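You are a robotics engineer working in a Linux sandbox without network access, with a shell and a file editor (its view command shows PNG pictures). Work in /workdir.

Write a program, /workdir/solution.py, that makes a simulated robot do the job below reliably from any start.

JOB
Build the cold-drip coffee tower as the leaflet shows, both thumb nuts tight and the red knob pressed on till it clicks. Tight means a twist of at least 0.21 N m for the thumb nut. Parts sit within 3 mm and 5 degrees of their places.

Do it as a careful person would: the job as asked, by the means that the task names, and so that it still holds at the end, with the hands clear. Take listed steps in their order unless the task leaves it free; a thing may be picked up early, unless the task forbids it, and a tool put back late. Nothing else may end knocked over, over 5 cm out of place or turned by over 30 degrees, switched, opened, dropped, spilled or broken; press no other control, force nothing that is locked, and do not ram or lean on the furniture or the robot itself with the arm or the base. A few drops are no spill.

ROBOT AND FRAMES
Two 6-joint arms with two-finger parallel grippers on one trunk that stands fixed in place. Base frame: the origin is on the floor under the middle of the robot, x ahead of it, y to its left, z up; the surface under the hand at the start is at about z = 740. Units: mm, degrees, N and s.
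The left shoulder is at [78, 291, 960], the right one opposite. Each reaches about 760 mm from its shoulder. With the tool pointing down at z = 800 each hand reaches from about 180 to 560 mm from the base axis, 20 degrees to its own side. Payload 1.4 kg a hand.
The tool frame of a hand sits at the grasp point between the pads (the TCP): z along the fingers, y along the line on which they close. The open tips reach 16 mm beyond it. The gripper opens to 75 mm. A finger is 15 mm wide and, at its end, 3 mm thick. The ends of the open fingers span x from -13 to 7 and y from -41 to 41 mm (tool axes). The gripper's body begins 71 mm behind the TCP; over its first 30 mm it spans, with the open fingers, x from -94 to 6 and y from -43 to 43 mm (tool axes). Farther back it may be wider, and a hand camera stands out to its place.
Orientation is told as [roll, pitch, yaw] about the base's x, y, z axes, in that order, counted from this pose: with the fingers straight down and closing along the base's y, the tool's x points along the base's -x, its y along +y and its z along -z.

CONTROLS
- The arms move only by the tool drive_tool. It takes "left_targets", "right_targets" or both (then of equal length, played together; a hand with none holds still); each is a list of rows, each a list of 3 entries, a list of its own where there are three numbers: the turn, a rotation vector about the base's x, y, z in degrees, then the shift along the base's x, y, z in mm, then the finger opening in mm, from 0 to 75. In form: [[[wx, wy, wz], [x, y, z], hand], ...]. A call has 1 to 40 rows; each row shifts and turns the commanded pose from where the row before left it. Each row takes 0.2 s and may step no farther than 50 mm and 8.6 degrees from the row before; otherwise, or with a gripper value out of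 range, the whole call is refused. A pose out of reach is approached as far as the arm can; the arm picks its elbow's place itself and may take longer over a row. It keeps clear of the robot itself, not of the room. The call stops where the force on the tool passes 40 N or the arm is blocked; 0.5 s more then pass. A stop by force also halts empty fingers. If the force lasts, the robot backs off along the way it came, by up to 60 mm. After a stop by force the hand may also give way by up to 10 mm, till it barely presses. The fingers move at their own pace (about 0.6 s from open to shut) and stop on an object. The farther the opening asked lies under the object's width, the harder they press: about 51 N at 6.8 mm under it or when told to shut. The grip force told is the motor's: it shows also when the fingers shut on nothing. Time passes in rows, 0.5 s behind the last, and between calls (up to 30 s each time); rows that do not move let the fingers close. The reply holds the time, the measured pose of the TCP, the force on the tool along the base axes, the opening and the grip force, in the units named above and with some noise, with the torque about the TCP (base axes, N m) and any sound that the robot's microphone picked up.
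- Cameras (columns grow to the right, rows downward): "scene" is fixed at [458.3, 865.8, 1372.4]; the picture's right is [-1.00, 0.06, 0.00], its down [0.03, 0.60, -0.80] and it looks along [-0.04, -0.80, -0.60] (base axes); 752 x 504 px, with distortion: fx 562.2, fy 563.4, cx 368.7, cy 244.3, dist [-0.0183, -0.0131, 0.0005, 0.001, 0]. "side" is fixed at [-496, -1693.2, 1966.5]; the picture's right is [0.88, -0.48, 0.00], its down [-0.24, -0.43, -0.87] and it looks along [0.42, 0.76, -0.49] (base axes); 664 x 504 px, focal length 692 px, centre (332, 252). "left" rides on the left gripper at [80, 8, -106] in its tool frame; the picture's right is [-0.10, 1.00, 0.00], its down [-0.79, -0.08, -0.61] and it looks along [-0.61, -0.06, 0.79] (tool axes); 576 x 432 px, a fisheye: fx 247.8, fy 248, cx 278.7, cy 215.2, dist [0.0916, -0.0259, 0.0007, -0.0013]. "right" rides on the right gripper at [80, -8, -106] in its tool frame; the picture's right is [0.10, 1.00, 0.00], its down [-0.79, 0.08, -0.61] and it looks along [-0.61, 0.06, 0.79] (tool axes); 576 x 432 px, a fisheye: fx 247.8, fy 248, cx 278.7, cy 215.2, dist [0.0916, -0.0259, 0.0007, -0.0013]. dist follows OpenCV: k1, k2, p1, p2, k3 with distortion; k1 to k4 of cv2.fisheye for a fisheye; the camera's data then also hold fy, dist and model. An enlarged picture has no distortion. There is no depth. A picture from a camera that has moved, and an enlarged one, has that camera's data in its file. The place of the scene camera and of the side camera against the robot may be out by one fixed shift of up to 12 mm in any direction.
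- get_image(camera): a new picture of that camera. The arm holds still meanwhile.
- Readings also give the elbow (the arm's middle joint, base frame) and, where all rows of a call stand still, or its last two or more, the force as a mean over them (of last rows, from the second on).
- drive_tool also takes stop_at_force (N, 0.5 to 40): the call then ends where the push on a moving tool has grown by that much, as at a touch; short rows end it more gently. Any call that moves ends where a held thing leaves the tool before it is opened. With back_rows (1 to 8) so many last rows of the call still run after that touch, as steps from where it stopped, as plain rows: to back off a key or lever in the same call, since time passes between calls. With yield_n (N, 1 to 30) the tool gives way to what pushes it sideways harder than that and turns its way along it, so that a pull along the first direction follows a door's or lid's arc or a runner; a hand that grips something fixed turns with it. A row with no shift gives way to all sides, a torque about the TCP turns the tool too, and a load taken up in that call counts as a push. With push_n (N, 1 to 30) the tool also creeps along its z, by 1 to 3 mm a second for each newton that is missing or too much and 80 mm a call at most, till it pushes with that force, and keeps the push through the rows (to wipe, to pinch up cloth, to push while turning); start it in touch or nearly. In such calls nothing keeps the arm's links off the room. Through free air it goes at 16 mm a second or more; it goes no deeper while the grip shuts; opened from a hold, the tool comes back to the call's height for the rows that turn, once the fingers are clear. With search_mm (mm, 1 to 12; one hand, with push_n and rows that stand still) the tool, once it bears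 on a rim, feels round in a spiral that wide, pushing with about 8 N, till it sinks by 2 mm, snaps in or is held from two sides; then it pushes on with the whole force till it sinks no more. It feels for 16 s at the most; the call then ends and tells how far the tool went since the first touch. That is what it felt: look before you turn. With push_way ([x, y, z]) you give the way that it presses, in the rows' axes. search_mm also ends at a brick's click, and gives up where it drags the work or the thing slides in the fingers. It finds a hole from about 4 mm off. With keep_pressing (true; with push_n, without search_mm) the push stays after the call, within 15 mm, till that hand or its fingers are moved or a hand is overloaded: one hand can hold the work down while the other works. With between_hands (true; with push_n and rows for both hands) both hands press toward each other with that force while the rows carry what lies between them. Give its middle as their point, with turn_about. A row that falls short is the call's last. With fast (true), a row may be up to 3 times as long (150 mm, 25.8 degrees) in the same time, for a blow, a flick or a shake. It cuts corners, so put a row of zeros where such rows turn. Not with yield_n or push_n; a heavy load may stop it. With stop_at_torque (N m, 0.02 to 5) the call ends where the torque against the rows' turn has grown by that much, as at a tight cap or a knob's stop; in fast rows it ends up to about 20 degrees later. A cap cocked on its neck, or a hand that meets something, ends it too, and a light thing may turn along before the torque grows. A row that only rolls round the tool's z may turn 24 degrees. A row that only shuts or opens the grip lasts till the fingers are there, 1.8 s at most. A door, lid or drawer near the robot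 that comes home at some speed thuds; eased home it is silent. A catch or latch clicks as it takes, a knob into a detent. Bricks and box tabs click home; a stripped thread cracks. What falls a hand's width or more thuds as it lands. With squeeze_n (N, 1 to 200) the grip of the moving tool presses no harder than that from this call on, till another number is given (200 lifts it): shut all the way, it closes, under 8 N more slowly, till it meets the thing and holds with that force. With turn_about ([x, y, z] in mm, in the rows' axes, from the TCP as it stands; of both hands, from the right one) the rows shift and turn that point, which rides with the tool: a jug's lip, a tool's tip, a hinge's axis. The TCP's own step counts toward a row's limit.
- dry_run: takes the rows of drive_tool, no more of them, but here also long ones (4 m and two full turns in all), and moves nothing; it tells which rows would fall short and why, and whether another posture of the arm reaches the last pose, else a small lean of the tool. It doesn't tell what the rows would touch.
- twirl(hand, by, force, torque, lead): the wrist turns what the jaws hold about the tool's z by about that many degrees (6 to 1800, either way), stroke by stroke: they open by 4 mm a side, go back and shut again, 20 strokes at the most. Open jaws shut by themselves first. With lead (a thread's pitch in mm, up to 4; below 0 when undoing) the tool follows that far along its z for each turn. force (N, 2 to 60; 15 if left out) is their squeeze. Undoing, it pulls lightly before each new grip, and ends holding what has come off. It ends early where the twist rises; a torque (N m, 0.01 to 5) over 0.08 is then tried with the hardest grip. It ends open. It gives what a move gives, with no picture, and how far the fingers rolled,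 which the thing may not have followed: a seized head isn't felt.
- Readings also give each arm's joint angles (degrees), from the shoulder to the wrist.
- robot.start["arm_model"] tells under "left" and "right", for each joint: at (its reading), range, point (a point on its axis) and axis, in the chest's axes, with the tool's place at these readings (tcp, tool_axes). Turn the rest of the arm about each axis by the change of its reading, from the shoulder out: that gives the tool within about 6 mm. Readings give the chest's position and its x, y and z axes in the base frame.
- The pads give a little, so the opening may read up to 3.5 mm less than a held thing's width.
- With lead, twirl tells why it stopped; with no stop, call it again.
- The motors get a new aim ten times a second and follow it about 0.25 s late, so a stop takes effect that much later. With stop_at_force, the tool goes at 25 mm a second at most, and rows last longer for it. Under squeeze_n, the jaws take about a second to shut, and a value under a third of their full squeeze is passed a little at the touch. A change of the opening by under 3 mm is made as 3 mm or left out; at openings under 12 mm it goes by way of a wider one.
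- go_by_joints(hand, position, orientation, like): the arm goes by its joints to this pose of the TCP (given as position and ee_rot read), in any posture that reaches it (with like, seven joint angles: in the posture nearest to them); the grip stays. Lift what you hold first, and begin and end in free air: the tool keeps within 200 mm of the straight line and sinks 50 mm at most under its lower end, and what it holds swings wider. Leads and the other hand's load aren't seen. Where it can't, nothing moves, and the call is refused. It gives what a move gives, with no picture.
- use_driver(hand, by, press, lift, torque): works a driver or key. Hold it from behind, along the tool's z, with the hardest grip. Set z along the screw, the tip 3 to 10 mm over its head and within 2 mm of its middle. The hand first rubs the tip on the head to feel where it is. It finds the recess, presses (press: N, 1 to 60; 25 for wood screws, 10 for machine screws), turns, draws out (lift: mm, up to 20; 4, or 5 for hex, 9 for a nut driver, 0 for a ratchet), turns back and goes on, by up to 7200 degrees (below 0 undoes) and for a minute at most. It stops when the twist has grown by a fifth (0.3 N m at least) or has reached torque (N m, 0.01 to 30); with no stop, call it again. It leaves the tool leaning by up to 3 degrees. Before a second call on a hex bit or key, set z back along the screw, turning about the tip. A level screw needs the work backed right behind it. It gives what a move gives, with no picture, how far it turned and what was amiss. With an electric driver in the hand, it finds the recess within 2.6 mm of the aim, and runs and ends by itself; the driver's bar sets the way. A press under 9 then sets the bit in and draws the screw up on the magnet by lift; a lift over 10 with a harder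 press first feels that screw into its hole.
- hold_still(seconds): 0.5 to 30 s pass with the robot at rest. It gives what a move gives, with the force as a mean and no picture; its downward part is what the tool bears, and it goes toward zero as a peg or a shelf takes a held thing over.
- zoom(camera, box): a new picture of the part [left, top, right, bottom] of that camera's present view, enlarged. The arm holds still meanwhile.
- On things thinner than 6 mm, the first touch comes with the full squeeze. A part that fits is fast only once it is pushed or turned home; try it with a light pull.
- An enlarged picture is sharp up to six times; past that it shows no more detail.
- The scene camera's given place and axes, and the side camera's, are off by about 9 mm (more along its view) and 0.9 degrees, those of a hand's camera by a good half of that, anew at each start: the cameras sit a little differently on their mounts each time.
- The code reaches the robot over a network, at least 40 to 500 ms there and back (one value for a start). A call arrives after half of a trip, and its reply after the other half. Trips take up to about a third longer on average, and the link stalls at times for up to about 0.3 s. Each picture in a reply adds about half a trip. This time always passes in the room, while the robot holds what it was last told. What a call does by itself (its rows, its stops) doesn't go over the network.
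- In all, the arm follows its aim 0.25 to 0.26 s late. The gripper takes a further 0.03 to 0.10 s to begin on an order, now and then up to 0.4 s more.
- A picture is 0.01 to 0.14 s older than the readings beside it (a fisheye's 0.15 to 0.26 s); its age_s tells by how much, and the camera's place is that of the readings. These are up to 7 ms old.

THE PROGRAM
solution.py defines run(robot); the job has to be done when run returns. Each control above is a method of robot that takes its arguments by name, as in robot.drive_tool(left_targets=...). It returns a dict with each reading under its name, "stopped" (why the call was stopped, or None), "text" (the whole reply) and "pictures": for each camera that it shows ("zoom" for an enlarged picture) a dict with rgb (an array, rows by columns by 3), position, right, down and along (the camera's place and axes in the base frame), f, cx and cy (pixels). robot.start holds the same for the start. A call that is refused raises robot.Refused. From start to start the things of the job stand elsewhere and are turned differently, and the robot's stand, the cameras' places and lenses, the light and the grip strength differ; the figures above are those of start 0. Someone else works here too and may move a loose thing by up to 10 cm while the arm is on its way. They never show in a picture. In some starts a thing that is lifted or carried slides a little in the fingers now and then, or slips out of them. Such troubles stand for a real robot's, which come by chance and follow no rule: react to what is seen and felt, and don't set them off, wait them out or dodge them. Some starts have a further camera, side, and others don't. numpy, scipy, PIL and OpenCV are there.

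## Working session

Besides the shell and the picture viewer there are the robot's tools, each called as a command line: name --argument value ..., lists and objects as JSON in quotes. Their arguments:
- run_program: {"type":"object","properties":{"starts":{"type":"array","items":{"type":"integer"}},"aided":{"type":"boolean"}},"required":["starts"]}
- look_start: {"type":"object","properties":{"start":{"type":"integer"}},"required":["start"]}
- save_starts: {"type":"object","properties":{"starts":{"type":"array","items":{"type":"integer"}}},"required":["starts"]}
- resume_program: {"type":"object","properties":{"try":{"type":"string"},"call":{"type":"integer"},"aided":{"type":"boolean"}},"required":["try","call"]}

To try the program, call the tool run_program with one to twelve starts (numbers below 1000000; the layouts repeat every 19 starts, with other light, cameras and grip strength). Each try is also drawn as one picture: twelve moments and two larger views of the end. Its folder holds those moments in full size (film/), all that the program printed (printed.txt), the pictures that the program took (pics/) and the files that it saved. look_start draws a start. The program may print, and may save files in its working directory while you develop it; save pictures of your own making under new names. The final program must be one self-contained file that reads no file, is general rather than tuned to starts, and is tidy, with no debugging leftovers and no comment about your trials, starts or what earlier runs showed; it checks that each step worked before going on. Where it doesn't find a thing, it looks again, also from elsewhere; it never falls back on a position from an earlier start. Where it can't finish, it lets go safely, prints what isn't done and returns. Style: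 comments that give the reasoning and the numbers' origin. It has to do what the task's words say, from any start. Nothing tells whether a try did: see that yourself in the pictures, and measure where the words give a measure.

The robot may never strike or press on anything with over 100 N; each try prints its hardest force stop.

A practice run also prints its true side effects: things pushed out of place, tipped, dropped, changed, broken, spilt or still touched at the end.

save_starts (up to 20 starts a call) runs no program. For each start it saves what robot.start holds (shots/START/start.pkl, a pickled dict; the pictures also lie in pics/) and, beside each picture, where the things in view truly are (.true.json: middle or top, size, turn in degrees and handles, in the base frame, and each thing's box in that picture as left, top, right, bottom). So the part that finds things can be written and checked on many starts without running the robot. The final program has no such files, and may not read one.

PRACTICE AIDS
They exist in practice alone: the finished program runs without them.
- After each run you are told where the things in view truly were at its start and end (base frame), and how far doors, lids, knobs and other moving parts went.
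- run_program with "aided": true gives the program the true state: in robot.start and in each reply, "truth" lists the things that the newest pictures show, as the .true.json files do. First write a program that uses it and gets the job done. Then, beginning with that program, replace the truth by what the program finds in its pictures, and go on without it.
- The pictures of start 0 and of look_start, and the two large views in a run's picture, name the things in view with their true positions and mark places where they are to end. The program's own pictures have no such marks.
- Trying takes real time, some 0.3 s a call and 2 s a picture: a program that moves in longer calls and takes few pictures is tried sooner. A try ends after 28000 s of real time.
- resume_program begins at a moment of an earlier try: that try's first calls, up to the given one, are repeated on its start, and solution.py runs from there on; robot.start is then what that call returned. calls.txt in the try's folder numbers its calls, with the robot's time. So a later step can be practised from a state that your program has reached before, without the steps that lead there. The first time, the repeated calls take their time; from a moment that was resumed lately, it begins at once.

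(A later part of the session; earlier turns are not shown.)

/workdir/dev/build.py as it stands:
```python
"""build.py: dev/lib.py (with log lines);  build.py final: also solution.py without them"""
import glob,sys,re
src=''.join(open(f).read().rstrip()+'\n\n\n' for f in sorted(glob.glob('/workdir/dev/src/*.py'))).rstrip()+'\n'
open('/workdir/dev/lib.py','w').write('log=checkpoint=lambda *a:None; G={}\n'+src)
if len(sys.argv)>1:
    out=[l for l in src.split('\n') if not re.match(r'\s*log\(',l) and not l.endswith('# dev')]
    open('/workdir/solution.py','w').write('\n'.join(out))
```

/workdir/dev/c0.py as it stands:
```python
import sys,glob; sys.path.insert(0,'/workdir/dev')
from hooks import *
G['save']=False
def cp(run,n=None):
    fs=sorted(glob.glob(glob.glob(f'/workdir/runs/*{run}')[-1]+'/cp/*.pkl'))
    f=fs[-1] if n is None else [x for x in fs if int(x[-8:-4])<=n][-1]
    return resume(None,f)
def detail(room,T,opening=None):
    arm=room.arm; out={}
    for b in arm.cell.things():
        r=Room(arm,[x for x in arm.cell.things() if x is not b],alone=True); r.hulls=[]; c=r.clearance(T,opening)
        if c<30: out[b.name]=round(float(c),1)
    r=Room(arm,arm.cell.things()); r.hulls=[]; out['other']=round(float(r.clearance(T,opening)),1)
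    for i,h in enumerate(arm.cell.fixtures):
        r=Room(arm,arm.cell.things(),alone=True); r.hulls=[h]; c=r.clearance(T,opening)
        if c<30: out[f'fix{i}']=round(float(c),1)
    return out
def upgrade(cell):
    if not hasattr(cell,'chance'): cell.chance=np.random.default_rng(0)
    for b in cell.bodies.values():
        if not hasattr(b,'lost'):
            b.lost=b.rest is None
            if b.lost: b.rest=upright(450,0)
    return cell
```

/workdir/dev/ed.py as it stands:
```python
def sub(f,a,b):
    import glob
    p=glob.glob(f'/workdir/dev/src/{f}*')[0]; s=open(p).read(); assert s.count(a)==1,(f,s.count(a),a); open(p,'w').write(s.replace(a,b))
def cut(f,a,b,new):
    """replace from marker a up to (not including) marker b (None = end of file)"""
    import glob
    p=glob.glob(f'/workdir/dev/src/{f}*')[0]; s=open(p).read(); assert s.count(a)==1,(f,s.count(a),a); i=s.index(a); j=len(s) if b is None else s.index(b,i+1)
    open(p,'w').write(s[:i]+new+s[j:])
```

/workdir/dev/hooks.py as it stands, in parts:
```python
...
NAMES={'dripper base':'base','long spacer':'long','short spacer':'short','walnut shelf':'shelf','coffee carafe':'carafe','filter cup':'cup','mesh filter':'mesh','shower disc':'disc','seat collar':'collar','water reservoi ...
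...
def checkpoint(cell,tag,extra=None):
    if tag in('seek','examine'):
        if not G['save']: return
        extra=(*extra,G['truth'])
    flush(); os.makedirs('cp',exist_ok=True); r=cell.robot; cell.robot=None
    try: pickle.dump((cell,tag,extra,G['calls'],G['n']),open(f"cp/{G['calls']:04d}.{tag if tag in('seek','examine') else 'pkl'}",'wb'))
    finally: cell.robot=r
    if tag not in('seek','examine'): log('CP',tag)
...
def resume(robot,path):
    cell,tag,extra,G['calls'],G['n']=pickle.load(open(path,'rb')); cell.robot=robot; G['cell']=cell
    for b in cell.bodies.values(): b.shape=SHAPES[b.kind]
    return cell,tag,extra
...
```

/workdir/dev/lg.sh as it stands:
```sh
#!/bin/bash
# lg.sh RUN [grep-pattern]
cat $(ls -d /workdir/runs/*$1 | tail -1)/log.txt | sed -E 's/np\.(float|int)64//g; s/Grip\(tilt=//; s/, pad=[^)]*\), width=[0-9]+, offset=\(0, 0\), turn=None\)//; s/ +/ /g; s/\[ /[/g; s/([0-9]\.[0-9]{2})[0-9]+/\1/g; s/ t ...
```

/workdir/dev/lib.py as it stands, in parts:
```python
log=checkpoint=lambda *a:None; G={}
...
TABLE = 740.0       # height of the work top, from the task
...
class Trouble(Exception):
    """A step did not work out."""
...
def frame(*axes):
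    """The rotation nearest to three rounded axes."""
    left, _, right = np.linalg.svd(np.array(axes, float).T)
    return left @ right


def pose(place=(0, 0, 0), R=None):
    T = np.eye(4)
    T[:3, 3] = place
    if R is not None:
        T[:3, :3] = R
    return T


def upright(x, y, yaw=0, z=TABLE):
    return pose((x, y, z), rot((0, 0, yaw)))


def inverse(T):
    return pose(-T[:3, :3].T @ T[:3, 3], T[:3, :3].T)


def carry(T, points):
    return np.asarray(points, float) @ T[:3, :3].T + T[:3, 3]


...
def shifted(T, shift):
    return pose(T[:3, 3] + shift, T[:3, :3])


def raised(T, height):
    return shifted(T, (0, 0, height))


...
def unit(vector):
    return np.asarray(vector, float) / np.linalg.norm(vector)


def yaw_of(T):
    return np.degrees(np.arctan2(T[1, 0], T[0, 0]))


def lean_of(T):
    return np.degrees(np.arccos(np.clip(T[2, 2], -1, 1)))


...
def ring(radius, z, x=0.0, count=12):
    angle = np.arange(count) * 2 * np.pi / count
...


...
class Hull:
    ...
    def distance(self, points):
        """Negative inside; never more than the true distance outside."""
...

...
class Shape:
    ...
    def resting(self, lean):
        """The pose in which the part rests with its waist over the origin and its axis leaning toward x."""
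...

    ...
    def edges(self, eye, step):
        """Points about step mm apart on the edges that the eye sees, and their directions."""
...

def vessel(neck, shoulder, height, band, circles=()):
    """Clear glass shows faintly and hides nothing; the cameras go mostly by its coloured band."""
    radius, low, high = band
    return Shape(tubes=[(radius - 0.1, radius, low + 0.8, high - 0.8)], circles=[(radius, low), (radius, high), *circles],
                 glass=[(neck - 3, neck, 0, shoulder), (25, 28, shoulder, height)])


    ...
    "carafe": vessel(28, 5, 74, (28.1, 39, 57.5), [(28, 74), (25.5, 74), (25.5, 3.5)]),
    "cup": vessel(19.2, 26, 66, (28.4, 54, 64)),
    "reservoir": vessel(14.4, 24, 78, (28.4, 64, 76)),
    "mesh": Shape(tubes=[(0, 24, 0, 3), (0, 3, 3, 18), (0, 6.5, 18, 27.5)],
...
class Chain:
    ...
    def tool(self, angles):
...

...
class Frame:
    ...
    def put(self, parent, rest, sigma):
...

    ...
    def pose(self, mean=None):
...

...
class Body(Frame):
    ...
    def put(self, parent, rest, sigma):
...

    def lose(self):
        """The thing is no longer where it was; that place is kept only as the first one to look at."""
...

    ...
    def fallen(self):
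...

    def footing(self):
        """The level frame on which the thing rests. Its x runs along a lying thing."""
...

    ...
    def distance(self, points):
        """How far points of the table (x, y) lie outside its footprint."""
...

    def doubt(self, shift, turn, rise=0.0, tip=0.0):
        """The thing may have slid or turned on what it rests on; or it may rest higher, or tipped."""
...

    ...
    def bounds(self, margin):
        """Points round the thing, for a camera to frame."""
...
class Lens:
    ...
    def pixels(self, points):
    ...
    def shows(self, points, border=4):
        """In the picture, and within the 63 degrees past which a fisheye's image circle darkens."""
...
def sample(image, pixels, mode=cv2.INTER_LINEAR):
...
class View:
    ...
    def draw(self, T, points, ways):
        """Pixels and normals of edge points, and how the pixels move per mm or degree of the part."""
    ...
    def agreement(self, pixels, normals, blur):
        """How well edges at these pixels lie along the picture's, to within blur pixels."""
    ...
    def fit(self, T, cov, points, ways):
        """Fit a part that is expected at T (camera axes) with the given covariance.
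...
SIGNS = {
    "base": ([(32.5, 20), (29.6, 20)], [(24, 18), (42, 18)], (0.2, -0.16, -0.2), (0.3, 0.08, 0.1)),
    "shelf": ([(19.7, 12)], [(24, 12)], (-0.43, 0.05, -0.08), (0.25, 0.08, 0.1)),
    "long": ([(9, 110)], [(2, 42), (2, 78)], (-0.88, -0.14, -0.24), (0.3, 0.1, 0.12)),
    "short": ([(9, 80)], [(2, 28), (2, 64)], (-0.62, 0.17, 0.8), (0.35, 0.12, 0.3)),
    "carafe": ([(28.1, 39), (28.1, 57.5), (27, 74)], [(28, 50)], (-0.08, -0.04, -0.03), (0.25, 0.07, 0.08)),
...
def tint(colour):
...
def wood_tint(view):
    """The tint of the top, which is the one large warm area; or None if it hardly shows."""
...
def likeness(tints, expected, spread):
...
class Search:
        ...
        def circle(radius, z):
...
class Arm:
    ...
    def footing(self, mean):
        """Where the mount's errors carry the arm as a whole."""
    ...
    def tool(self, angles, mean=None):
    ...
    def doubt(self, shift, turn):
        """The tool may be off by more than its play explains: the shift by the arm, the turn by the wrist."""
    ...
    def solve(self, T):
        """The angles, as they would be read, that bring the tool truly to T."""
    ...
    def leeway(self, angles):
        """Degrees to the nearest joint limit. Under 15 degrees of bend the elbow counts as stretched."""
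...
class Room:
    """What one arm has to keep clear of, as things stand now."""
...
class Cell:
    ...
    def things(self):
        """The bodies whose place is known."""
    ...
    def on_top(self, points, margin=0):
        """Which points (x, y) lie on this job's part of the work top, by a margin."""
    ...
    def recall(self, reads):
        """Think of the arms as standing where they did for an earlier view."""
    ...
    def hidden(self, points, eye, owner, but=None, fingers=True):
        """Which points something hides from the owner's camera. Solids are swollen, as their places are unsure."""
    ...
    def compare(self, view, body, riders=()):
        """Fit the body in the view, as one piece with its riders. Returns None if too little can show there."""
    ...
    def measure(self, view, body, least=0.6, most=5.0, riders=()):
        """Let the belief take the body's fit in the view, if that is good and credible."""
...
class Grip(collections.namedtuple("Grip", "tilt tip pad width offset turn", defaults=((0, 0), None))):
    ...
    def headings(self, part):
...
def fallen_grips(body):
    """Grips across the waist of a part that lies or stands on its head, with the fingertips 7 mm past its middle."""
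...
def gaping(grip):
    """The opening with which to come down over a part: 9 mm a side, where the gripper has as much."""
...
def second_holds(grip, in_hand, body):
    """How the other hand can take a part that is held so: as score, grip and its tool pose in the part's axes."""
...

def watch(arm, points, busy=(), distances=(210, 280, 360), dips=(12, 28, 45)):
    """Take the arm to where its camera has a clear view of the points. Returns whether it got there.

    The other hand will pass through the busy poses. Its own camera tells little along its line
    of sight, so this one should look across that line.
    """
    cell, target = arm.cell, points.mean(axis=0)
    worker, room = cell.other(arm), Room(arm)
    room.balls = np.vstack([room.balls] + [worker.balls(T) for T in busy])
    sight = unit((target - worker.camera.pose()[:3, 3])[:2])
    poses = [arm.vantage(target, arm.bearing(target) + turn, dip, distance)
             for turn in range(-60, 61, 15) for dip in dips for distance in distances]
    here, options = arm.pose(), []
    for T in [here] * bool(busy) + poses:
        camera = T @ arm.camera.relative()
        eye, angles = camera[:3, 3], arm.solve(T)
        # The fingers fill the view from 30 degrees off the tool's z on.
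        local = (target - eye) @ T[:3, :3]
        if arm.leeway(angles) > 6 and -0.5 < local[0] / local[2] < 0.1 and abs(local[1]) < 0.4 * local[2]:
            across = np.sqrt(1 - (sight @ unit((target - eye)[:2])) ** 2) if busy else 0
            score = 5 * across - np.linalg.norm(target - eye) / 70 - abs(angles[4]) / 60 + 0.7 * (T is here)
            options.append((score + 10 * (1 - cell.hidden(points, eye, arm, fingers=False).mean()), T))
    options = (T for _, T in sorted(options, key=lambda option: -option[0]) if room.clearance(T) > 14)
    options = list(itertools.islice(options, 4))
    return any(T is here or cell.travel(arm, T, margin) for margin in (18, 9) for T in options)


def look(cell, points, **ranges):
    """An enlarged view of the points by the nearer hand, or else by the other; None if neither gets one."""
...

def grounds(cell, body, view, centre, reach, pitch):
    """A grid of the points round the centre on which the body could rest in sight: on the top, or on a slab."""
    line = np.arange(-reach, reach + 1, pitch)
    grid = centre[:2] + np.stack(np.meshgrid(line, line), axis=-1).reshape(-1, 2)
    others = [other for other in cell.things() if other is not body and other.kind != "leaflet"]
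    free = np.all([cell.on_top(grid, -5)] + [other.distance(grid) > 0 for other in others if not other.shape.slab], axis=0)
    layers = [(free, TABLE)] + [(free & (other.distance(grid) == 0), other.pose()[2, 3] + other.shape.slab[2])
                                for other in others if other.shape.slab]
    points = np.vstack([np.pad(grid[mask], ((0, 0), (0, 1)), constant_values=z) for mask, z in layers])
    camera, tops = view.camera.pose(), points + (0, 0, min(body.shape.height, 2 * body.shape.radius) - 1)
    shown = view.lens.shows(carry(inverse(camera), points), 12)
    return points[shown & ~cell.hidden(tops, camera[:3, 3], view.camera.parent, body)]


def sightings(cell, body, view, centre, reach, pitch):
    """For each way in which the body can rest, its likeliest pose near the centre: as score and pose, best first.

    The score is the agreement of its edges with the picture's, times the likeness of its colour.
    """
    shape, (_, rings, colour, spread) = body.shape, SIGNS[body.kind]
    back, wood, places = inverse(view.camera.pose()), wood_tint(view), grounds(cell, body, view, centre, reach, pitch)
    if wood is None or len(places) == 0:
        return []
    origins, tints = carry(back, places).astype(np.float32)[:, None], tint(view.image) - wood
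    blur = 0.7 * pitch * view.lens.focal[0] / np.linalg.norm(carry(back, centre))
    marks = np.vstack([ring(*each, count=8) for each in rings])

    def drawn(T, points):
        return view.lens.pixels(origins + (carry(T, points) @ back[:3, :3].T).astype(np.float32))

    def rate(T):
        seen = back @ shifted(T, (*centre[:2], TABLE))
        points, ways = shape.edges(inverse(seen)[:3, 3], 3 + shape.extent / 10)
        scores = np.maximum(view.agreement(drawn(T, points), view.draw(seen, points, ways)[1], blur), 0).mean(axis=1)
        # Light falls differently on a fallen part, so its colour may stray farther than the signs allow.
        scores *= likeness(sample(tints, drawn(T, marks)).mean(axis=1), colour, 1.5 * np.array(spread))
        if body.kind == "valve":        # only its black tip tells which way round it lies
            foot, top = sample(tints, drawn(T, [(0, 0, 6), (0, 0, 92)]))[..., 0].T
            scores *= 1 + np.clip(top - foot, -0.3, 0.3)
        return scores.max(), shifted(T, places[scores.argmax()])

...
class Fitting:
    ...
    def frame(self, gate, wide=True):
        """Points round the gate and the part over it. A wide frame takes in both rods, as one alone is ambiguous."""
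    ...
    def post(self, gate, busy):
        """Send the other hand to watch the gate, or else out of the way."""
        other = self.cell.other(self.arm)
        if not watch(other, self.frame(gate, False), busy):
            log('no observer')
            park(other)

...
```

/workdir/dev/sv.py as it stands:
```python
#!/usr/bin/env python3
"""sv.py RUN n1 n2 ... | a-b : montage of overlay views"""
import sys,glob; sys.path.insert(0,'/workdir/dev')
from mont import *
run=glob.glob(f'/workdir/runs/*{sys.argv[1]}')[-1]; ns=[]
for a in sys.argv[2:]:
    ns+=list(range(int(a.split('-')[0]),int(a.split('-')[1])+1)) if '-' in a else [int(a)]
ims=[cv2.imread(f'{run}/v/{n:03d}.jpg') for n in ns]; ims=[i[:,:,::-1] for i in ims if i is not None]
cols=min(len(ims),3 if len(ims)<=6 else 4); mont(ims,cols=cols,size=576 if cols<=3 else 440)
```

```bash
cd /workdir; for s in 3; do echo == $s; W=170 dev/lg.sh 031_start$s 'dropping|found|TROUBLE|DONE|pick up|meeting|STOPPED|SOUND|SLIP|USAGE|closed' | sed 's/ base \[.*//' ; done
```

```text
== 3
[50 r137] closed 22.4 [0.18 0.23 -0.87 0.01 -0.97 0.05]
[53 r151] dropping knob [373.32 247.8 849.16] 94.88 27.75
[61 r169] found knob [376.79 382.84 747.01] 0 truth []
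[61 r169] DONE knob [376.79 382.84 747.01] truth []
[68 r180] closed 11.6 [-1.12 0.11 -0.32 0.07 -1.46 0.04]
[70 r191] dropping mesh [515.21 -153.12 858.13] 60.17 85.54
[71 r193] SOUND heard thud
[77 r210] found mesh [591.04 -64.49 753.07] 125 truth [([587.0, -62.0, 753.0], 142.0, 126)]
[77 r212] pick up mesh right 32, tip=(13.48), pad=(1.5, 0, 12), width=48, offset=(0, 0), turn=0) 17.50
[82 r219] TROUBLE mesh the mesh is not where it was truth [([587.0, -62.0, 753.0], 142.0, 126)]
[87 r237] found mesh [593.39 -67.38 752.73] 126 truth [([587.0, -62.0, 753.0], 142.0, 126)]
[87 r238] pick up mesh right 32, tip=(13.68), pad=(1.5, 0, 12), width=48, offset=(0, 0), turn=0) 13.96
[92 r246] TROUBLE mesh the mesh is not where it was truth [([587.0, -62.0, 753.0], 142.0, 126)]
[97 r263] found mesh [589.63 -61.79 753.13] 125 truth [([587.0, -62.0, 753.0], 142.0, 126)]
[97 r265] pick up mesh right 42, tip=(13.61), pad=(1.5, 0, 12), width=48, offset=(0, 0), turn=0) 58.46
[109 r281] closed 46.6 [-2.29 -0.36 -0.56 -0.06 -0.16 -0.42]
[110 r285] meeting [529.44 -136.45 1015.95] [6.19 24.74 117.41 -59.41 -54.22 -64.04] 24, tip=19 [-25.06 51.42 47.2 13.64 55.91 -79.18]
[123 r316] closed 11.6 [0.05 0.3 -0.17 -0.34 -0.43 -0.87]
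[130 r331] STOPPED drive_tool stopped in row 4 (left hand): the force on the tool changed by as much as was asked; the commanded pose now lies on the row's line, as far a
[133 r334] DONE mesh [338.38 62.78 753.75] truth [([337.0, 59.0, 754.0], 53.0, 0)]
[143 r348] closed 17.0 [0.81 -0.02 -0.09 0.21 -0.78 0.25]
[146 r368] dropping long 1 [359.97 -263.02 840.64] 63.47 98.51
[153 r386] found long 1 [350.08 -291.39 747.79] 92 truth [([539.0, 344.0, 800.0], -85.0, 0), ([351.0, -290.0, 748.0], -33.0, 90)]
[153 r386] pick up long 1 right 5, tip=(3.57), pad=(1.5, 0, 12), width=18, offset=(0, 0), turn=0) 55.39
[163 r403] closed 16.0 [-0.55 -0.84 0.17 1.08 -1.02 0.01]
[164 r408] meeting [530.13 120.39 1008.96] [26.56 57.41 41.02 -0.57 -75.84 -9.88] 50, tip=73 [-7.19 25.22 57.07 64.91 52.02 59.08]
[177 r441] closed 16.0 [-0.32 -0.77 0.34 -0.54 0.29 -0.29]
[188 r464] DONE long 1 [402.05 78.41 790. ] truth [([539.0, 344.0, 800.0], -85.0, 0), ([399.0, 75.0, 790.0], 129.0, 0)]
[199 r481] closed 53.4 [0.31 -0.39 0.15 -0.27 -0.96 -0.07]
[203 r500] dropping lid [334.07 222.94 901.96] 96.20 0.0
[204 r501] SOUND heard thud, thud
[281 r784] TROUBLE lid the lid is not to be found truth [([55.0, 221.0, 54.0], 141.0, 0)]
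[354 r1060] TROUBLE lid the lid is not to be found truth [([55.0, 221.0, 54.0], 141.0, 0)]
[431 r1352] TROUBLE lid the lid is not to be found truth [([55.0, 221.0, 54.0], 141.0, 0)]
[441 r1373] closed 6.8 [0.08 -0.28 -0.77 0.03 -0.39 -0.36]
[443 r1391] dropping valve [311.57 -249.37 875.29] 64.26 96.88
[450 r1420] found valve [350.17 -241.28 745.44] 89 truth [([355.0, -238.0, 744.0], -58.0, 90)]
[450 r1420] pick up valve right 5, tip=1, pad=(1.5, 0, 12), width=7.6, offset=(0, 0), turn=0) 32.13
[460 r1442] closed 6.8 [-1.04 -0.36 -0.03 0.27 -1.29 -0.03]
[461 r1448] meeting [512.09 -120.95 922.78] [6.52 24.89 106.98 -14.07 -59.18 -46.74] 35, tip=77 [-33.2 47.9 38.99 61.38 45.73 88.34]
[477 r1497] closed 6.8 [0.44 -4.06 2.37 0.4 0.11 -0.75]
[480 r1504] DONE valve [519.05 -104.81 922.78] truth [([514.0, -108.0, 919.0], 56.0, 30)]
[480 r1504] USAGE cpu 166 MB 593
```

```bash
cd /workdir; W=200 dev/lg.sh 031_start5 | grep -E '^\[(16[2-9]|17[3-6]) ' | grep -v examine | sed 's/truth.*//' | head -20; sed -n '175,177p' runs/031_start5/calls.txt | cut -c1-300; W=200 dev/lg.sh 031_start3 | grep -E '^\[(7[7-9]|8[0-2]|9[0-2]) ' | sed 's/truth.*//'; ls runs/031_start5/film
```

```text
[162 r457] v 71 L reservoir ok q1.00 s3.9 n64 d[0.7 4.1 13.8] [0.5 0.2 0.4]
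[162 r457] found reservoir [257.93 2.89 767.89] 91 
[162 r458] pick up reservoir right -10, tip=(21.87), pad=(1.5, 0, 12), width=56, offset=(0, 0), turn=0) -0.90
[165 r464] v 72 R reservoir BAD q0.11 s4.8 n215 d[-0.4 -7.7 16.3] [2.9 -0.9 -0.1]
[165 r464] v 72 R reservoir BAD q0.17 s4.9 n215 d[-0.3 -47.5 -10.4] [10. 0.2 0.1]
[167 r466] TROUBLE reservoir the reservoir is not where it was 
[167 r466] CP reservoir
[174 r485] v 75 L reservoir ok q0.68 s4.9 n79 d[-2.5 9.1 11.8] [-0.3 -0.5 0.9]
[174 r485] found reservoir [257.32 61.63 787.14] 90 
[174 r486] pick up reservoir left 5, tip=(21.45), pad=(1.5, 0, 12), width=56, offset=(0, 0), turn=0) -12.14
[175 r491] STOPPED drive_tool stopped in row 34 (left hand): the force on the tool passed its limit at 49 N (the readings are from after the stop); the commanded pose is now the measured one
[175 r491] TROUBLE reservoir the left arm was stopped on its way: stopped in row 34 (left hand): the force on the tool passed its limit at 49 N (the readings are from after the stop); the commanded po
[175 r491] CP reservoir
[175 r492] pick up reservoir left 5, tip=(21.45), pad=(1.5, 0, 12), width=56, offset=(0, 0), turn=0) -12.14
[176 r493] STOPPED drive_tool stopped in row 4 (left hand): the force on the tool passed its limit at 46 N (the readings are from after the stop); the commanded pose is now the measured one
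[176 r493] TROUBLE reservoir the left arm was stopped on its way: stopped in row 4 (left hand): the force on the tool passed its limit at 46 N (the readings are from after the stop); the commanded pos
175 451.2 s drive_tool
176 453.9 s drive_tool
177 460.1 s drive_tool
[77 r210] examine mesh [579.18 -68.36 761.28] 126 0.41 ((0.76), (188))
[77 r210] examine mesh [577.36 -74.04 767.5 ] 180 0.15 ((0.26), (213))
[77 r210] examine mesh [586.36 -60.54 740. ] 0 0.12 ((0.22), (319))
[77 r210] v 42 R mesh ok q0.76 s1.4 n188 d[-0.7 0.6 2.3] [-2. -0.4 -0. ]
[77 r210] found mesh [591.04 -64.49 753.07] 125 
[77 r212] pick up mesh right 32, tip=(13.48), pad=(1.5, 0, 12), width=48, offset=(0, 0), turn=0) 17.50
[80 r217] v 43 R mesh BAD q0.55 s1.2 n150 d[0. -2.2 1.8] [0. 0.2 0. ]
[80 r217] v 43 R mesh BAD q0.57 s1.2 n150 d[0. -2. 2.2] [2.5 0.2 1.7]
[82 r219] TROUBLE mesh the mesh is not where it was 
[82 r220] CP mesh
[90 r244] v 46 R mesh BAD q0.56 s0.7 n150 d[0.9 0.7 0.5] [0.2 0.1 0.1]
[90 r244] v 46 R mesh BAD q0.58 s1.0 n150 d[0.9 0.9 0.5] [3. 0. 2.1]
[92 r246] TROUBLE mesh the mesh is not where it was 
[92 r246] CP mesh
00_0s.png
01_16s.png
02_71s.png
03_94s.png
04_113s.png
05_144s.png
06_187s.png
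07_222s.png
08_268s.png
09_320s.png
10_406s.png
11_473s.png
```

```bash
cd /workdir; cat > dev/q2.py <<'EOF'
from c0 import *
cell,tag,_=cp('031_start5',175); arm=cell.arms[0]
print(arm.pose()[:3,3],arm.angles, arm.force, detail(Room(arm),arm.pose()), 'base',cell.bodies['base'].pose()[:3,3],yaw_of(cell.bodies['base'].pose()))
print(cell.arms[1].pose()[:3,3], cell.bounds)
cell,tag,_=cp('031_start5',176); arm=cell.arms[0]
print(arm.pose()[:3,3],arm.angles, arm.force, detail(Room(arm),arm.pose()))
cell,tag,_=cp('031_start10',96); b=cell.bodies['short 1']; f=b.footing()
for arm in cell.arms[1:]:
  for grip in fallen_grips(b):
    for h in grip.headings(f):
        T=grip.tool(f,h); print(grip.tilt,round(h),round(arm.leeway(arm.solve(T))),detail(Room(arm,[b],alone=True),raised(T,4),gaping(grip)), len(second_holds(grip,inverse(T)@b.pose(),b)) if abs(h)<90 else '')
EOF
cd dev; python3 q2.py; cd ..; python3 dev/sv.py 031_start5 71 75 73; python3 - <<'EOF'
from PIL import Image
a=Image.open('/workdir/pics/m.png'); import glob
b=Image.open(glob.glob('/workdir/runs/031_start3/v/043.jpg')[0]); c=Image.open('/workdir/runs/031_start5/film/11_473s.png'); c=c.resize((int(c.width*576/c.height),576))
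m=Image.new('RGB',(a.width,a.height+576)); m.paste(a,(0,0)); m.paste(b.resize((576,576)),(0,a.height)); m.paste(c,(576,a.height)); m.resize((m.width*3//4,m.height*3//4)).save('/workdir/pics/m.png')
EOF
```

```text
[237.77  64.88 901.45] [-48.43  12.32  95.35  70.11  -0.01 -36.21] [-0.1 -0.1  6.1] {'base': -2.5, 'other': 60.0} base [291.84  98.03 739.99] 10.268950023252486
[ 289.18 -396.6  1040.5 ] (np.float64(146.5), np.float64(546.5), np.float64(-444.5), np.float64(545.5))
[237.77  64.88 901.45] [-48.43  12.32  95.35  70.11  -0.01 -36.21] [-0.1 -0.1  6.1] {'base': -2.5, 'other': 60.0}
20 89 40 {'leaflet': 7.2, 'rack': 7.2, 'base': 7.2, 'long 2': 7.2, 'long 1': 7.2, 'carafe': 7.2, 'shelf 1': 7.2, 'cup': 7.2, 'mesh': 7.2, 'short 2': 7.2, 'short 1': 7.2, 'disc': 7.2, 'shelf 2': 7.2, 'collar': 7.2, 'nut 1': 7.2, 'nut 2': 7.2, 'reservoir': 7.2, 'valve': 7.2, 'lid': -1.7, 'knob': 7.2, 'other': 7.2, 'fix0': 7.2, 'fix1': 7.2, 'fix2': 7.2, 'fix3': 7.2, 'fix4': 7.2, 'fix5': 7.2, 'fix6': 7.2} 6
20 -91 10 {'leaflet': 7.2, 'rack': 7.2, 'base': 7.2, 'long 2': 7.2, 'long 1': 7.2, 'carafe': 7.2, 'shelf 1': 7.2, 'cup': 7.2, 'mesh': 7.2, 'short 2': 7.2, 'short 1': 7.2, 'disc': 7.2, 'shelf 2': 7.2, 'collar': 7.2, 'nut 1': 7.2, 'nut 2': 7.2, 'reservoir': 7.2, 'valve': 7.2, 'lid': -2.1, 'knob': 7.2, 'other': 7.2, 'fix0': 7.2, 'fix1': 7.2, 'fix2': 7.2, 'fix3': 7.2, 'fix4': 7.2, 'fix5': 7.2, 'fix6': 7.2} 
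5 89 47 {'leaflet': 7.2, 'rack': 7.2, 'base': 7.2, 'long 2': 7.2, 'long 1': 7.2, 'carafe': 7.2, 'shelf 1': 7.2, 'cup': 7.2, 'mesh': 7.2, 'short 2': 7.2, 'short 1': 7.2, 'disc': 7.2, 'shelf 2': 7.2, 'collar': 7.2, 'nut 1': 7.2, 'nut 2': 7.2, 'reservoir': 7.2, 'valve': 7.2, 'lid': -2.1, 'knob': 7.2, 'other': 7.2, 'fix0': 7.2, 'fix1': 7.2, 'fix2': 7.2, 'fix3': 7.2, 'fix4': 7.2, 'fix5': 7.2, 'fix6': 7.2} 0
5 -91 19 {'leaflet': 7.2, 'rack': 7.2, 'base': 7.2, 'long 2': 7.2, 'long 1': 7.2, 'carafe': 7.2, 'shelf 1': 7.2, 'cup': 7.2, 'mesh': 7.2, 'short 2': 7.2, 'short 1': 7.2, 'disc': 7.2, 'shelf 2': 7.2, 'collar': 7.2, 'nut 1': 7.2, 'nut 2': 7.2, 'reservoir': 7.2, 'valve': 7.2, 'lid': -1.6, 'knob': 7.2, 'other': 7.2, 'fix0': 7.2, 'fix1': 7.2, 'fix2': 7.2, 'fix3': 7.2, 'fix4': 7.2, 'fix5': 7.2, 'fix6': 7.2} 
42 89 29 {'leaflet': 7.2, 'rack': 7.2, 'base': 7.2, 'long 2': 7.2, 'long 1': 7.2, 'carafe': 7.2, 'shelf 1': 7.2, 'cup': 7.2, 'mesh': 7.2, 'short 2': 7.2, 'short 1': 7.2, 'disc': 7.2, 'shelf 2': 7.2, 'collar': 7.2, 'nut 1': 7.2, 'nut 2': 7.2, 'reservoir': 7.2, 'valve': 7.2, 'lid': -1.3, 'knob': 7.2, 'other': 7.2, 'fix0': 7.2, 'fix1': 7.2, 'fix2': 7.2, 'fix3': 7.2, 'fix4': 7.2, 'fix5': 7.2, 'fix6': 7.2} 25
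42 -91 -6 {'leaflet': 7.2, 'rack': 7.2, 'base': 7.2, 'long 2': 7.2, 'long 1': 7.2, 'carafe': 7.2, 'shelf 1': 7.2, 'cup': 7.2, 'mesh': 7.2, 'short 2': 7.2, 'short 1': 7.2, 'disc': 7.2, 'shelf 2': 7.2, 'collar': 7.2, 'nut 1': 7.2, 'nut 2': 7.2, 'reservoir': 7.2, 'valve': 7.2, 'lid': -2.1, 'knob': 7.2, 'other': 7.2, 'fix0': 7.2, 'fix1': 7.2, 'fix2': 7.2, 'fix3': 7.2, 'fix4': 7.2, 'fix5': 7.2, 'fix6': 7.2} 
48 89 25 {'leaflet': 7.2, 'rack': 7.2, 'base': 7.2, 'long 2': 7.2, 'long 1': 7.2, 'carafe': 7.2, 'shelf 1': 7.2, 'cup': 7.2, 'mesh': 7.2, 'short 2': 7.2, 'short 1': 7.2, 'disc': 7.2, 'shelf 2': 7.2, 'collar': 7.2, 'nut 1': 7.2, 'nut 2': 7.2, 'reservoir': 7.2, 'valve': 7.2, 'lid': -1.2, 'knob': 7.2, 'other': 7.2, 'fix0': 7.2, 'fix1': 7.2, 'fix2': 7.2, 'fix3': 7.2, 'fix4': 7.2, 'fix5': 7.2, 'fix6': 7.2} 25
48 -91 -11 {'leaflet': 7.2, 'rack': 7.2, 'base': 7.2, 'long 2': 7.2, 'long 1': 7.2, 'carafe': 7.2, 'shelf 1': 7.2, 'cup': 7.2, 'mesh': 7.2, 'short 2': 7.2, 'short 1': 7.2, 'disc': 7.2, 'shelf 2': 7.2, 'collar': 7.2, 'nut 1': 7.2, 'nut 2': 7.2, 'reservoir': 7.2, 'valve': 7.2, 'lid': -2.1, 'knob': 7.2, 'other': 7.2, 'fix0': 7.2, 'fix1': 7.2, 'fix2': 7.2, 'fix3': 7.2, 'fix4': 7.2, 'fix5': 7.2, 'fix6': 7.2} 
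-10 89 52 {'leaflet': 7.2, 'rack': 7.2, 'base': 7.2, 'long 2': 7.2, 'long 1': 7.2, 'carafe': 7.2, 'shelf 1': 7.2, 'cup': 7.2, 'mesh': 7.2, 'short 2': 7.2, 'short 1': 7.2, 'disc': 7.2, 'shelf 2': 7.2, 'collar': 7.2, 'nut 1': 7.2, 'nut 2': 7.2, 'reservoir': 7.2, 'valve': 7.2, 'lid': -2.1, 'knob': 7.2, 'other': 7.2, 'fix0': 7.2, 'fix1': 7.2, 'fix2': 7.2, 'fix3': 7.2, 'fix4': 7.2, 'fix5': 7.2, 'fix6': 7.2} 0
-10 -91 26 {'leaflet': 7.2, 'rack': 7.2, 'base': 7.2, 'long 2': 7.2, 'long 1': 7.2, 'carafe': 7.2, 'shelf 1': 7.2, 'cup': 7.2, 'mesh': 7.2, 'short 2': 7.2, 'short 1': 7.2, 'disc': 7.2, 'shelf 2': 7.2, 'collar': 7.2, 'nut 1': 7.2, 'nut 2': 7.2, 'reservoir': 7.2, 'valve': 7.2, 'lid': -1.8, 'knob': 7.2, 'other': 7.2, 'fix0': 7.2, 'fix1': 7.2, 'fix2': 7.2, 'fix3': 7.2, 'fix4': 7.2, 'fix5': 7.2, 'fix6': 7.2} 
-22 89 43 {'leaflet': 7.2, 'rack': 7.2, 'base': 7.2, 'long 2': 7.2, 'long 1': 7.2, 'carafe': 7.2, 'shelf 1': 7.2, 'cup': 7.2, 'mesh': 7.2, 'short 2': 7.2, 'short 1': 7.2, 'disc': 7.2, 'shelf 2': 7.2, 'collar': 7.2, 'nut 1': 7.2, 'nut 2': 7.2, 'reservoir': 7.2, 'valve': 7.2, 'lid': -2.5, 'knob': 7.2, 'other': 7.2, 'fix0': 7.2, 'fix1': 7.2, 'fix2': 7.2, 'fix3': 7.2, 'fix4': 7.2, 'fix5': 7.2, 'fix6': 7.2} 0
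-22 -91 32 {'leaflet': 7.2, 'rack': 7.2, 'base': 7.2, 'long 2': 7.2, 'long 1': 7.2, 'carafe': 7.2, 'shelf 1': 7.2, 'cup': 7.2, 'mesh': 2.8, 'short 2': 7.2, 'short 1': 7.2, 'disc': 7.2, 'shelf 2': 7.2, 'collar': 7.2, 'nut 1': 7.2, 'nut 2': 7.2, 'reservoir': 7.2, 'valve': 7.2, 'lid': -1.8, 'knob': 7.2, 'other': 7.2, 'fix0': 7.2, 'fix1': 7.2, 'fix2': 7.2, 'fix3': 7.2, 'fix4': 7.2, 'fix5': 7.2, 'fix6': 7.2} 
32 89 35 {'leaflet': 7.2, 'rack': 7.2, 'base': 7.2, 'long 2': 7.2, 'long 1': 7.2, 'carafe': 7.2, 'shelf 1': 7.2, 'cup': 7.2, 'mesh': 7.2, 'short 2': 7.2, 'short 1': 7.2, 'disc': 7.2, 'shelf 2': 7.2, 'collar': 7.2, 'nut 1': 7.2, 'nut 2': 7.2, 'reservoir': 7.2, 'valve': 7.2, 'lid': -1.5, 'knob': 7.2, 'other': 7.2, 'fix0': 7.2, 'fix1': 7.2, 'fix2': 7.2, 'fix3': 7.2, 'fix4': 7.2, 'fix5': 7.2, 'fix6': 7.2} 25
32 -91 2 {'leaflet': 7.2, 'rack': 7.2, 'base': 7.2, 'long 2': 7.2, 'long 1': 7.2, 'carafe': 7.2, 'shelf 1': 7.2, 'cup': 7.2, 'mesh': 7.2, 'short 2': 7.2, 'short 1': 7.2, 'disc': 7.2, 'shelf 2': 7.2, 'collar': 7.2, 'nut 1': 7.2, 'nut 2': 7.2, 'reservoir': 7.2, 'valve': 7.2, 'lid': -2.1, 'knob': 7.2, 'other': 7.2, 'fix0': 7.2, 'fix1': 7.2, 'fix2': 7.2, 'fix3': 7.2, 'fix4': 7.2, 'fix5': 7.2, 'fix6': 7.2} 
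```

View /workdir/pics/m.png

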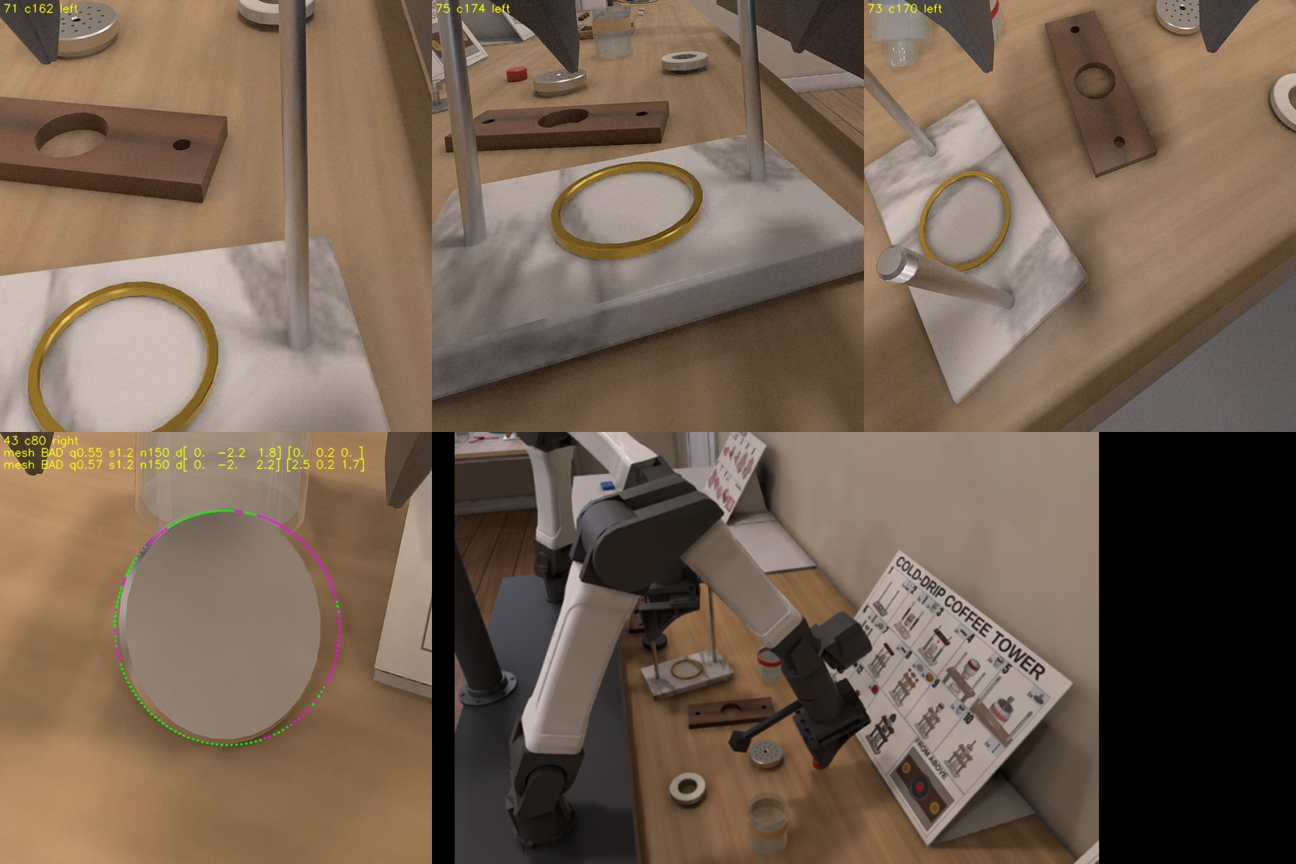

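```bash
cd /workdir; cat > /tmp/e2.py <<'EOF'
import sys; sys.path.insert(0,'/workdir/dev')
from ed import *
sub('20','''def vessel(neck, shoulder, height, band, circles=()):''','''def vessel(neck, shoulder, height, band, circles=(), leans=(0, 90, 180)):''')
sub('20','''glass=[(neck - 3, neck, 0, shoulder), (25, 28, shoulder, height)])''','''glass=[(neck - 3, neck, 0, shoulder), (25, 28, shoulder, height)], leans=leans)''')
sub('20','''(28.4, 54, 64)),''','''(28.4, 54, 64), leans=(0, 70, 90, 180)),''')
sub('20','''(28.4, 64, 76)),''','''(28.4, 64, 76), leans=(0, 58, 90, 180)),''')
# watch: a line of sight to look across
sub('72','''def watch(arm, points, busy=(), distances=(210, 280, 360), dips=(12, 28, 45)):
    """Take the arm to where its camera has a clear view of the points. Returns whether it got there.

    The other hand will pass through the busy poses. Its own camera tells little along its line
    of sight, so this one should look across that line.
    """''','''def watch(arm, points, busy=(), first=None, distances=(210, 280, 360), dips=(12, 28, 45)):
    """Take the arm to where its camera has a clear view of the points. Returns whether it got there.

    The other hand will pass through the busy poses. A camera tells little along its line of sight,
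    so if a first one looks from a given place, this one should look across that line.
    """''')
sub('72','''    sight = unit((target - worker.camera.pose()[:3, 3])[:2])
''','')
sub('72','''            across = np.sqrt(1 - (sight @ unit((target - eye)[:2])) ** 2) if busy else 0
''','''            across = 0 if first is None else np.sqrt(1.001 - (unit((target - first)[:2]) @ unit((target - eye)[:2])) ** 2)
''')
sub('80','''if not watch(other, self.frame(gate, False), busy):''','''if not watch(other, self.frame(gate, False), busy, self.arm.camera.pose()[:3, 3]):''')
cut('72','''def grounds(cell, body''',None,'''def grounds(cell, body, view, centre, reach, pitch):
    """A grid of the points round the centre on which the body could rest in sight: on the top, or on a slab."""
    line = np.arange(-reach, reach + 1, pitch)
    grid = centre[:2] + np.stack(np.meshgrid(line, line), axis=-1).reshape(-1, 2)
    others = [other for other in cell.things() if other is not body and other.kind != "leaflet"]
    free = cell.on_top(grid, -5) & np.all([other.distance(grid) > 0 for other in others if not other.shape.slab], axis=0)
    layers = [(free, TABLE)] + [(free & (other.distance(grid) == 0), other.pose()[2, 3] + other.shape.slab[2])
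                                for other in others if other.shape.slab]
    points = np.vstack([np.pad(grid[mask], ((0, 0), (0, 1)), constant_values=z) for mask, z in layers])
    camera, tops = view.camera.pose(), points + (0, 0, min(body.shape.height, 2 * body.shape.radius) - 1)
    shown = view.lens.shows(carry(inverse(camera), points), 12)
    return points[shown & ~cell.hidden(tops, camera[:3, 3], view.camera.parent, body)]


def blank_known(cell, view):
    """Wipe from the view the edges within 4 mm of those of the known things, which could pass for a lost one."""
    for body in cell.things():
        T = inverse(view.camera.pose()) @ body.pose()
        points = carry(T, body.shape.edges(inverse(T)[:3, 3], 3)[0])
        for point in points[view.lens.shows(points)]:
            radius = int(4 * view.lens.focal[0] / np.linalg.norm(point))
            cv2.circle(view.field, view.lens.pixels(point).astype(int), radius, (0, 0), -1)


def sightings(cell, body, view, centre, reach, pitch, count=1):
    """For each way in which the body can rest, its few likeliest poses near the centre: as score and pose, best first.

    The score is the agreement of its edges with the picture's, times the likeness of its colour.
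    """
    shape, (_, rings, colour, spread) = body.shape, SIGNS[body.kind]
    back, wood, places = inverse(view.camera.pose()), wood_tint(view), grounds(cell, body, view, centre, reach, pitch)
    if wood is None or len(places) == 0:
        return []
    origins, tints = carry(back, places).astype(np.float32)[:, None], tint(view.image) - wood
    blur = 0.7 * pitch * view.lens.focal[0] / np.linalg.norm(carry(back, centre))
    marks = np.vstack([ring(*each, count=8) for each in rings])

    def drawn(T, points):
        return view.lens.pixels(origins + (carry(T, points) @ back[:3, :3].T).astype(np.float32))

    def rate(T):
        seen = back @ shifted(T, (*centre[:2], TABLE))
        points, ways = shape.edges(inverse(seen)[:3, 3], 3 + shape.extent / 10)
        scores = np.maximum(view.agreement(drawn(T, points), view.draw(seen, points, ways)[1], blur), 0).mean(axis=1)
        # Light falls differently on a fallen part, so its colour may stray farther than the signs allow.
        scores *= likeness(sample(tints, drawn(T, marks)).mean(axis=1), colour, 1.5 * np.array(spread))
        if body.kind == "valve":        # only its black tip tells which way round it lies
            foot, top = sample(tints, drawn(T, [(0, 0, 6), (0, 0, 92)]))[..., 0].T
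            scores *= 1 + np.clip(top - foot, -0.3, 0.3)
        return scores

    found = []
    for lean in shape.leans:
        span = 180 if shape.slab or body.kind in ("long", "short") else 360
        yaws = np.arange(0, span, min(100 * pitch / shape.extent, 15)) if lean % 180 or shape.slab else (0,)
        poses = [upright(0, 0, yaw, 0) @ shape.resting(lean) for yaw in yaws]
        scores = np.array([rate(T) for T in poses])
        for _ in range(count):
            turn, place = np.unravel_index(scores.argmax(), scores.shape)
            found.append((scores[turn, place], shifted(poses[turn], places[place])))
            scores[:, np.linalg.norm((places - places[place])[:, :2], axis=1) < 30] = 0
    return sorted(found, key=lambda each: -each[0])


def suppose(body, T, shift):
    """Put the body at a sighting. One that has fallen may lie against something."""
    body.put(None, T, np.zeros(6))
    body.doubt(shift, *((2 * shift, 1, 2) if body.fallen() else (shift, 0.3, 0.3)))


def examine(cell, body, T):
    """Look at a sighting from close by and from two sides, and put the body there if it fits both views."""
    suppose(body, T, 3)
    centre, points, views, poses, eye = body.middle(), body.bounds(25), [], [], None
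    for _ in range(2):
        view = look(cell, points, first=eye, distances=(230, 280, 340), dips=(32, 45))
        if view:
            eye = view.camera.pose()[:3, 3]
            poses += [T for score, T in sightings(cell, body, view, centre, 30, 1.5) if score > 0.15]
            views.append(view)
    checkpoint(cell, 'examine', (body, views, centre))  # dev

    def rating(T):
        """Of two poses that both fit, the one that explains more edges is the true one."""
        suppose(body, T, 2.5)
        fits = [cell.recall(view.reads) or cell.compare(view, body) for view in views]
        log('examine', body.name, T[:3, 3], round(lean_of(T)), [fit and (round(fit.quality, 2), fit.count, round(fit.share, 1), round(fit.surprise, 1)) for fit in fits])
        if all(fit and fit.share > 0.4 and fit.surprise < 4 for fit in fits):
            return sum(fit.count * (fit.quality - 0.6) for fit in fits)
        return 0

    reads = {arm: arm.read for arm in cell.arms}
    best, T = max(((rating(T), T) for T in poses), key=lambda each: each[0], default=(0, T))
    suppose(body, T, 2.5)
    seen = best > 0 and all([cell.recall(view.reads) or cell.measure(view, body, least=0.55) for view in views])
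    cell.recall(reads)
    if not seen:
        body.lose()
    return seen


def seek(cell, body):
    """Look for a lost thing round its last known place, from two sides, and then all over the top.

    Clear sightings are examined at once, and faint ones when nothing better has turned up.
    """
    last, pending, tried = body.pose()[:2, 3], [], []
    spots = [np.array([x, y]) for x in (290, 480, 650) for y in (-490, -300, -100, 100, 300, 490)]
    spots = sorted((spot for spot in spots if cell.on_top(spot, -90)), key=lambda spot: np.linalg.norm(spot - last))
    for count, spot in enumerate([last, last, *spots]):
        centre = np.r_[spot, TABLE + body.shape.height / 2]
        view = look(cell, ring(140, 0) + centre, distances=(330, 400), dips=(45, 55) if count % 2 else (60, 70))
        checkpoint(cell, 'seek', (body, view, centre))  # dev
        if view:
            blank_known(cell, view)
            pending = sorted(pending + sightings(cell, body, view, centre, 130, 3, 2), key=lambda each: -each[0])
        least = 0.12 if count in (1, len(spots) + 1) else 0.22
        for score, T in pending[:4 * (count + 1)]:
            middle = carry(T, (0, 0, body.shape.height / 2))
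            if score > least and all(np.linalg.norm((middle - place)[:2]) > 22 for place in tried):
                log('sighting', body.name, T[:3, 3], round(lean_of(T)), round(score, 2))
                tried.append(middle)
                if examine(cell, body, T):
                    log('found', body.name, body.middle(), round(lean_of(body.pose())))
                    return
    raise Trouble(f"the {body.kind} is not to be found")
''')
EOF
python3 /tmp/e2.py; python3 dev/build.py
cat > dev/q3.py <<'EOF'
from c0 import *
import time
for run in sys.argv[1:]:
  for f in sorted(glob.glob(f'/workdir/runs/{run}/cp/*.seek')):
    cell,tag,(body,view,centre,truth)=resume(None,f)
    if not view: continue
    tr=[t for t in truth if NAMES.get(t['name'])==body.kind and all(np.linalg.norm(b.middle()-t['centre'])>20 for b in cell.things())]
    near=[t for t in tr if np.abs(np.array(t['centre'])-centre)[:2].max()<135]
    if not near and tr and int(f[-9:-5])%3: continue
    t=time.time(); blank_known(cell,view); s=sightings(cell,body,view,centre,130,3,2)
    out=[f"{sc:.2f}/{lean_of(T):.0f}{'*' if any(np.linalg.norm((carry(T,(0,0,body.shape.height/2))-x['centre'])[:2])<25 for x in tr) else ''}" for sc,T in s[:5]]
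    print(f[14:-5],body.name,'IN' if near else '--',[x['tilt'] for x in near],*out,f'{time.time()-t:.1f}s')
EOF
cd dev; python3 q3.py '031_start*' | sed 's/031_start//; s/cp\///' | awk '!/lid/ || NR%4==0'
```

```text
10/0060 nut 1 -- [] 0.14/90 0.13/90 0.09/180 0.08/0 0.07/180 0.5s
10/0074 nut 1 IN [90] 0.38/90* 0.29/180* 0.28/0* 0.09/180 0.09/90 0.4s
10/0094 short 1 IN [90] 0.31/90* 0.15/90 0.11/0 0.06/0 0.4s
3/0059 knob -- [] 0.43/0 0.42/180 0.32/90 0.16/0 0.15/90 0.6s
3/0075 mesh IN [126] 0.44/126* 0.36/180* 0.25/126 0.22/0* 0.18/180 0.8s
3/0085 mesh IN [126] 0.43/126* 0.37/180* 0.28/126 0.24/0* 0.20/180 0.8s
3/0095 mesh IN [126] 0.44/126* 0.30/180* 0.27/126 0.23/0* 0.19/180 0.8s
3/0151 long 1 IN [90] 0.43/90* 0.30/90 0.11/0 0.10/0 0.6s
3/0246 lid -- [] 0.12/90 0.10/90 0.10/0 0.09/180 0.09/180 1.0s
3/0321 lid -- [] 0.21/90 0.16/90 0.11/180 0.09/180 0.09/0 1.0s
3/0420 lid -- [] 0.15/90 0.15/90 0.10/180 0.09/0 0.09/180 1.1s
3/0448 valve IN [90] 0.65/90* 0.45/90 0.14/0 0.10/0 0.9s
5/0057 disc IN [0] 0.44/180* 0.43/0* 0.24/90* 0.15/90 0.08/180 1.1s
5/0080 carafe IN [0] 0.32/0* 0.26/180* 0.15/90 0.14/90 0.10/0 2.0s
5/0098 shelf 1 IN [0] 0.41/0* 0.26/0 1.4s
5/0114 reservoir IN [57] 0.25/58* 0.19/58 0.17/90 0.17/90 0.15/0* 2.2s
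5/0122 reservoir IN [57] 0.30/58 0.27/58 0.17/180 0.17/90 0.17/90 2.3s
5/0126 reservoir IN [57] 0.25/58 0.25/58 0.23/90 0.22/90 0.20/180* 2.0s
5/0132 reservoir -- [] 0.25/58 0.20/58 0.18/90 0.17/90 0.17/180 2.4s
5/0144 reservoir -- [] 0.24/58 0.24/58 0.14/90 0.11/0 0.10/90 2.2s
5/0150 reservoir -- [] 0.32/58 0.30/58 0.20/90 0.18/90 0.15/0 1.8s
```

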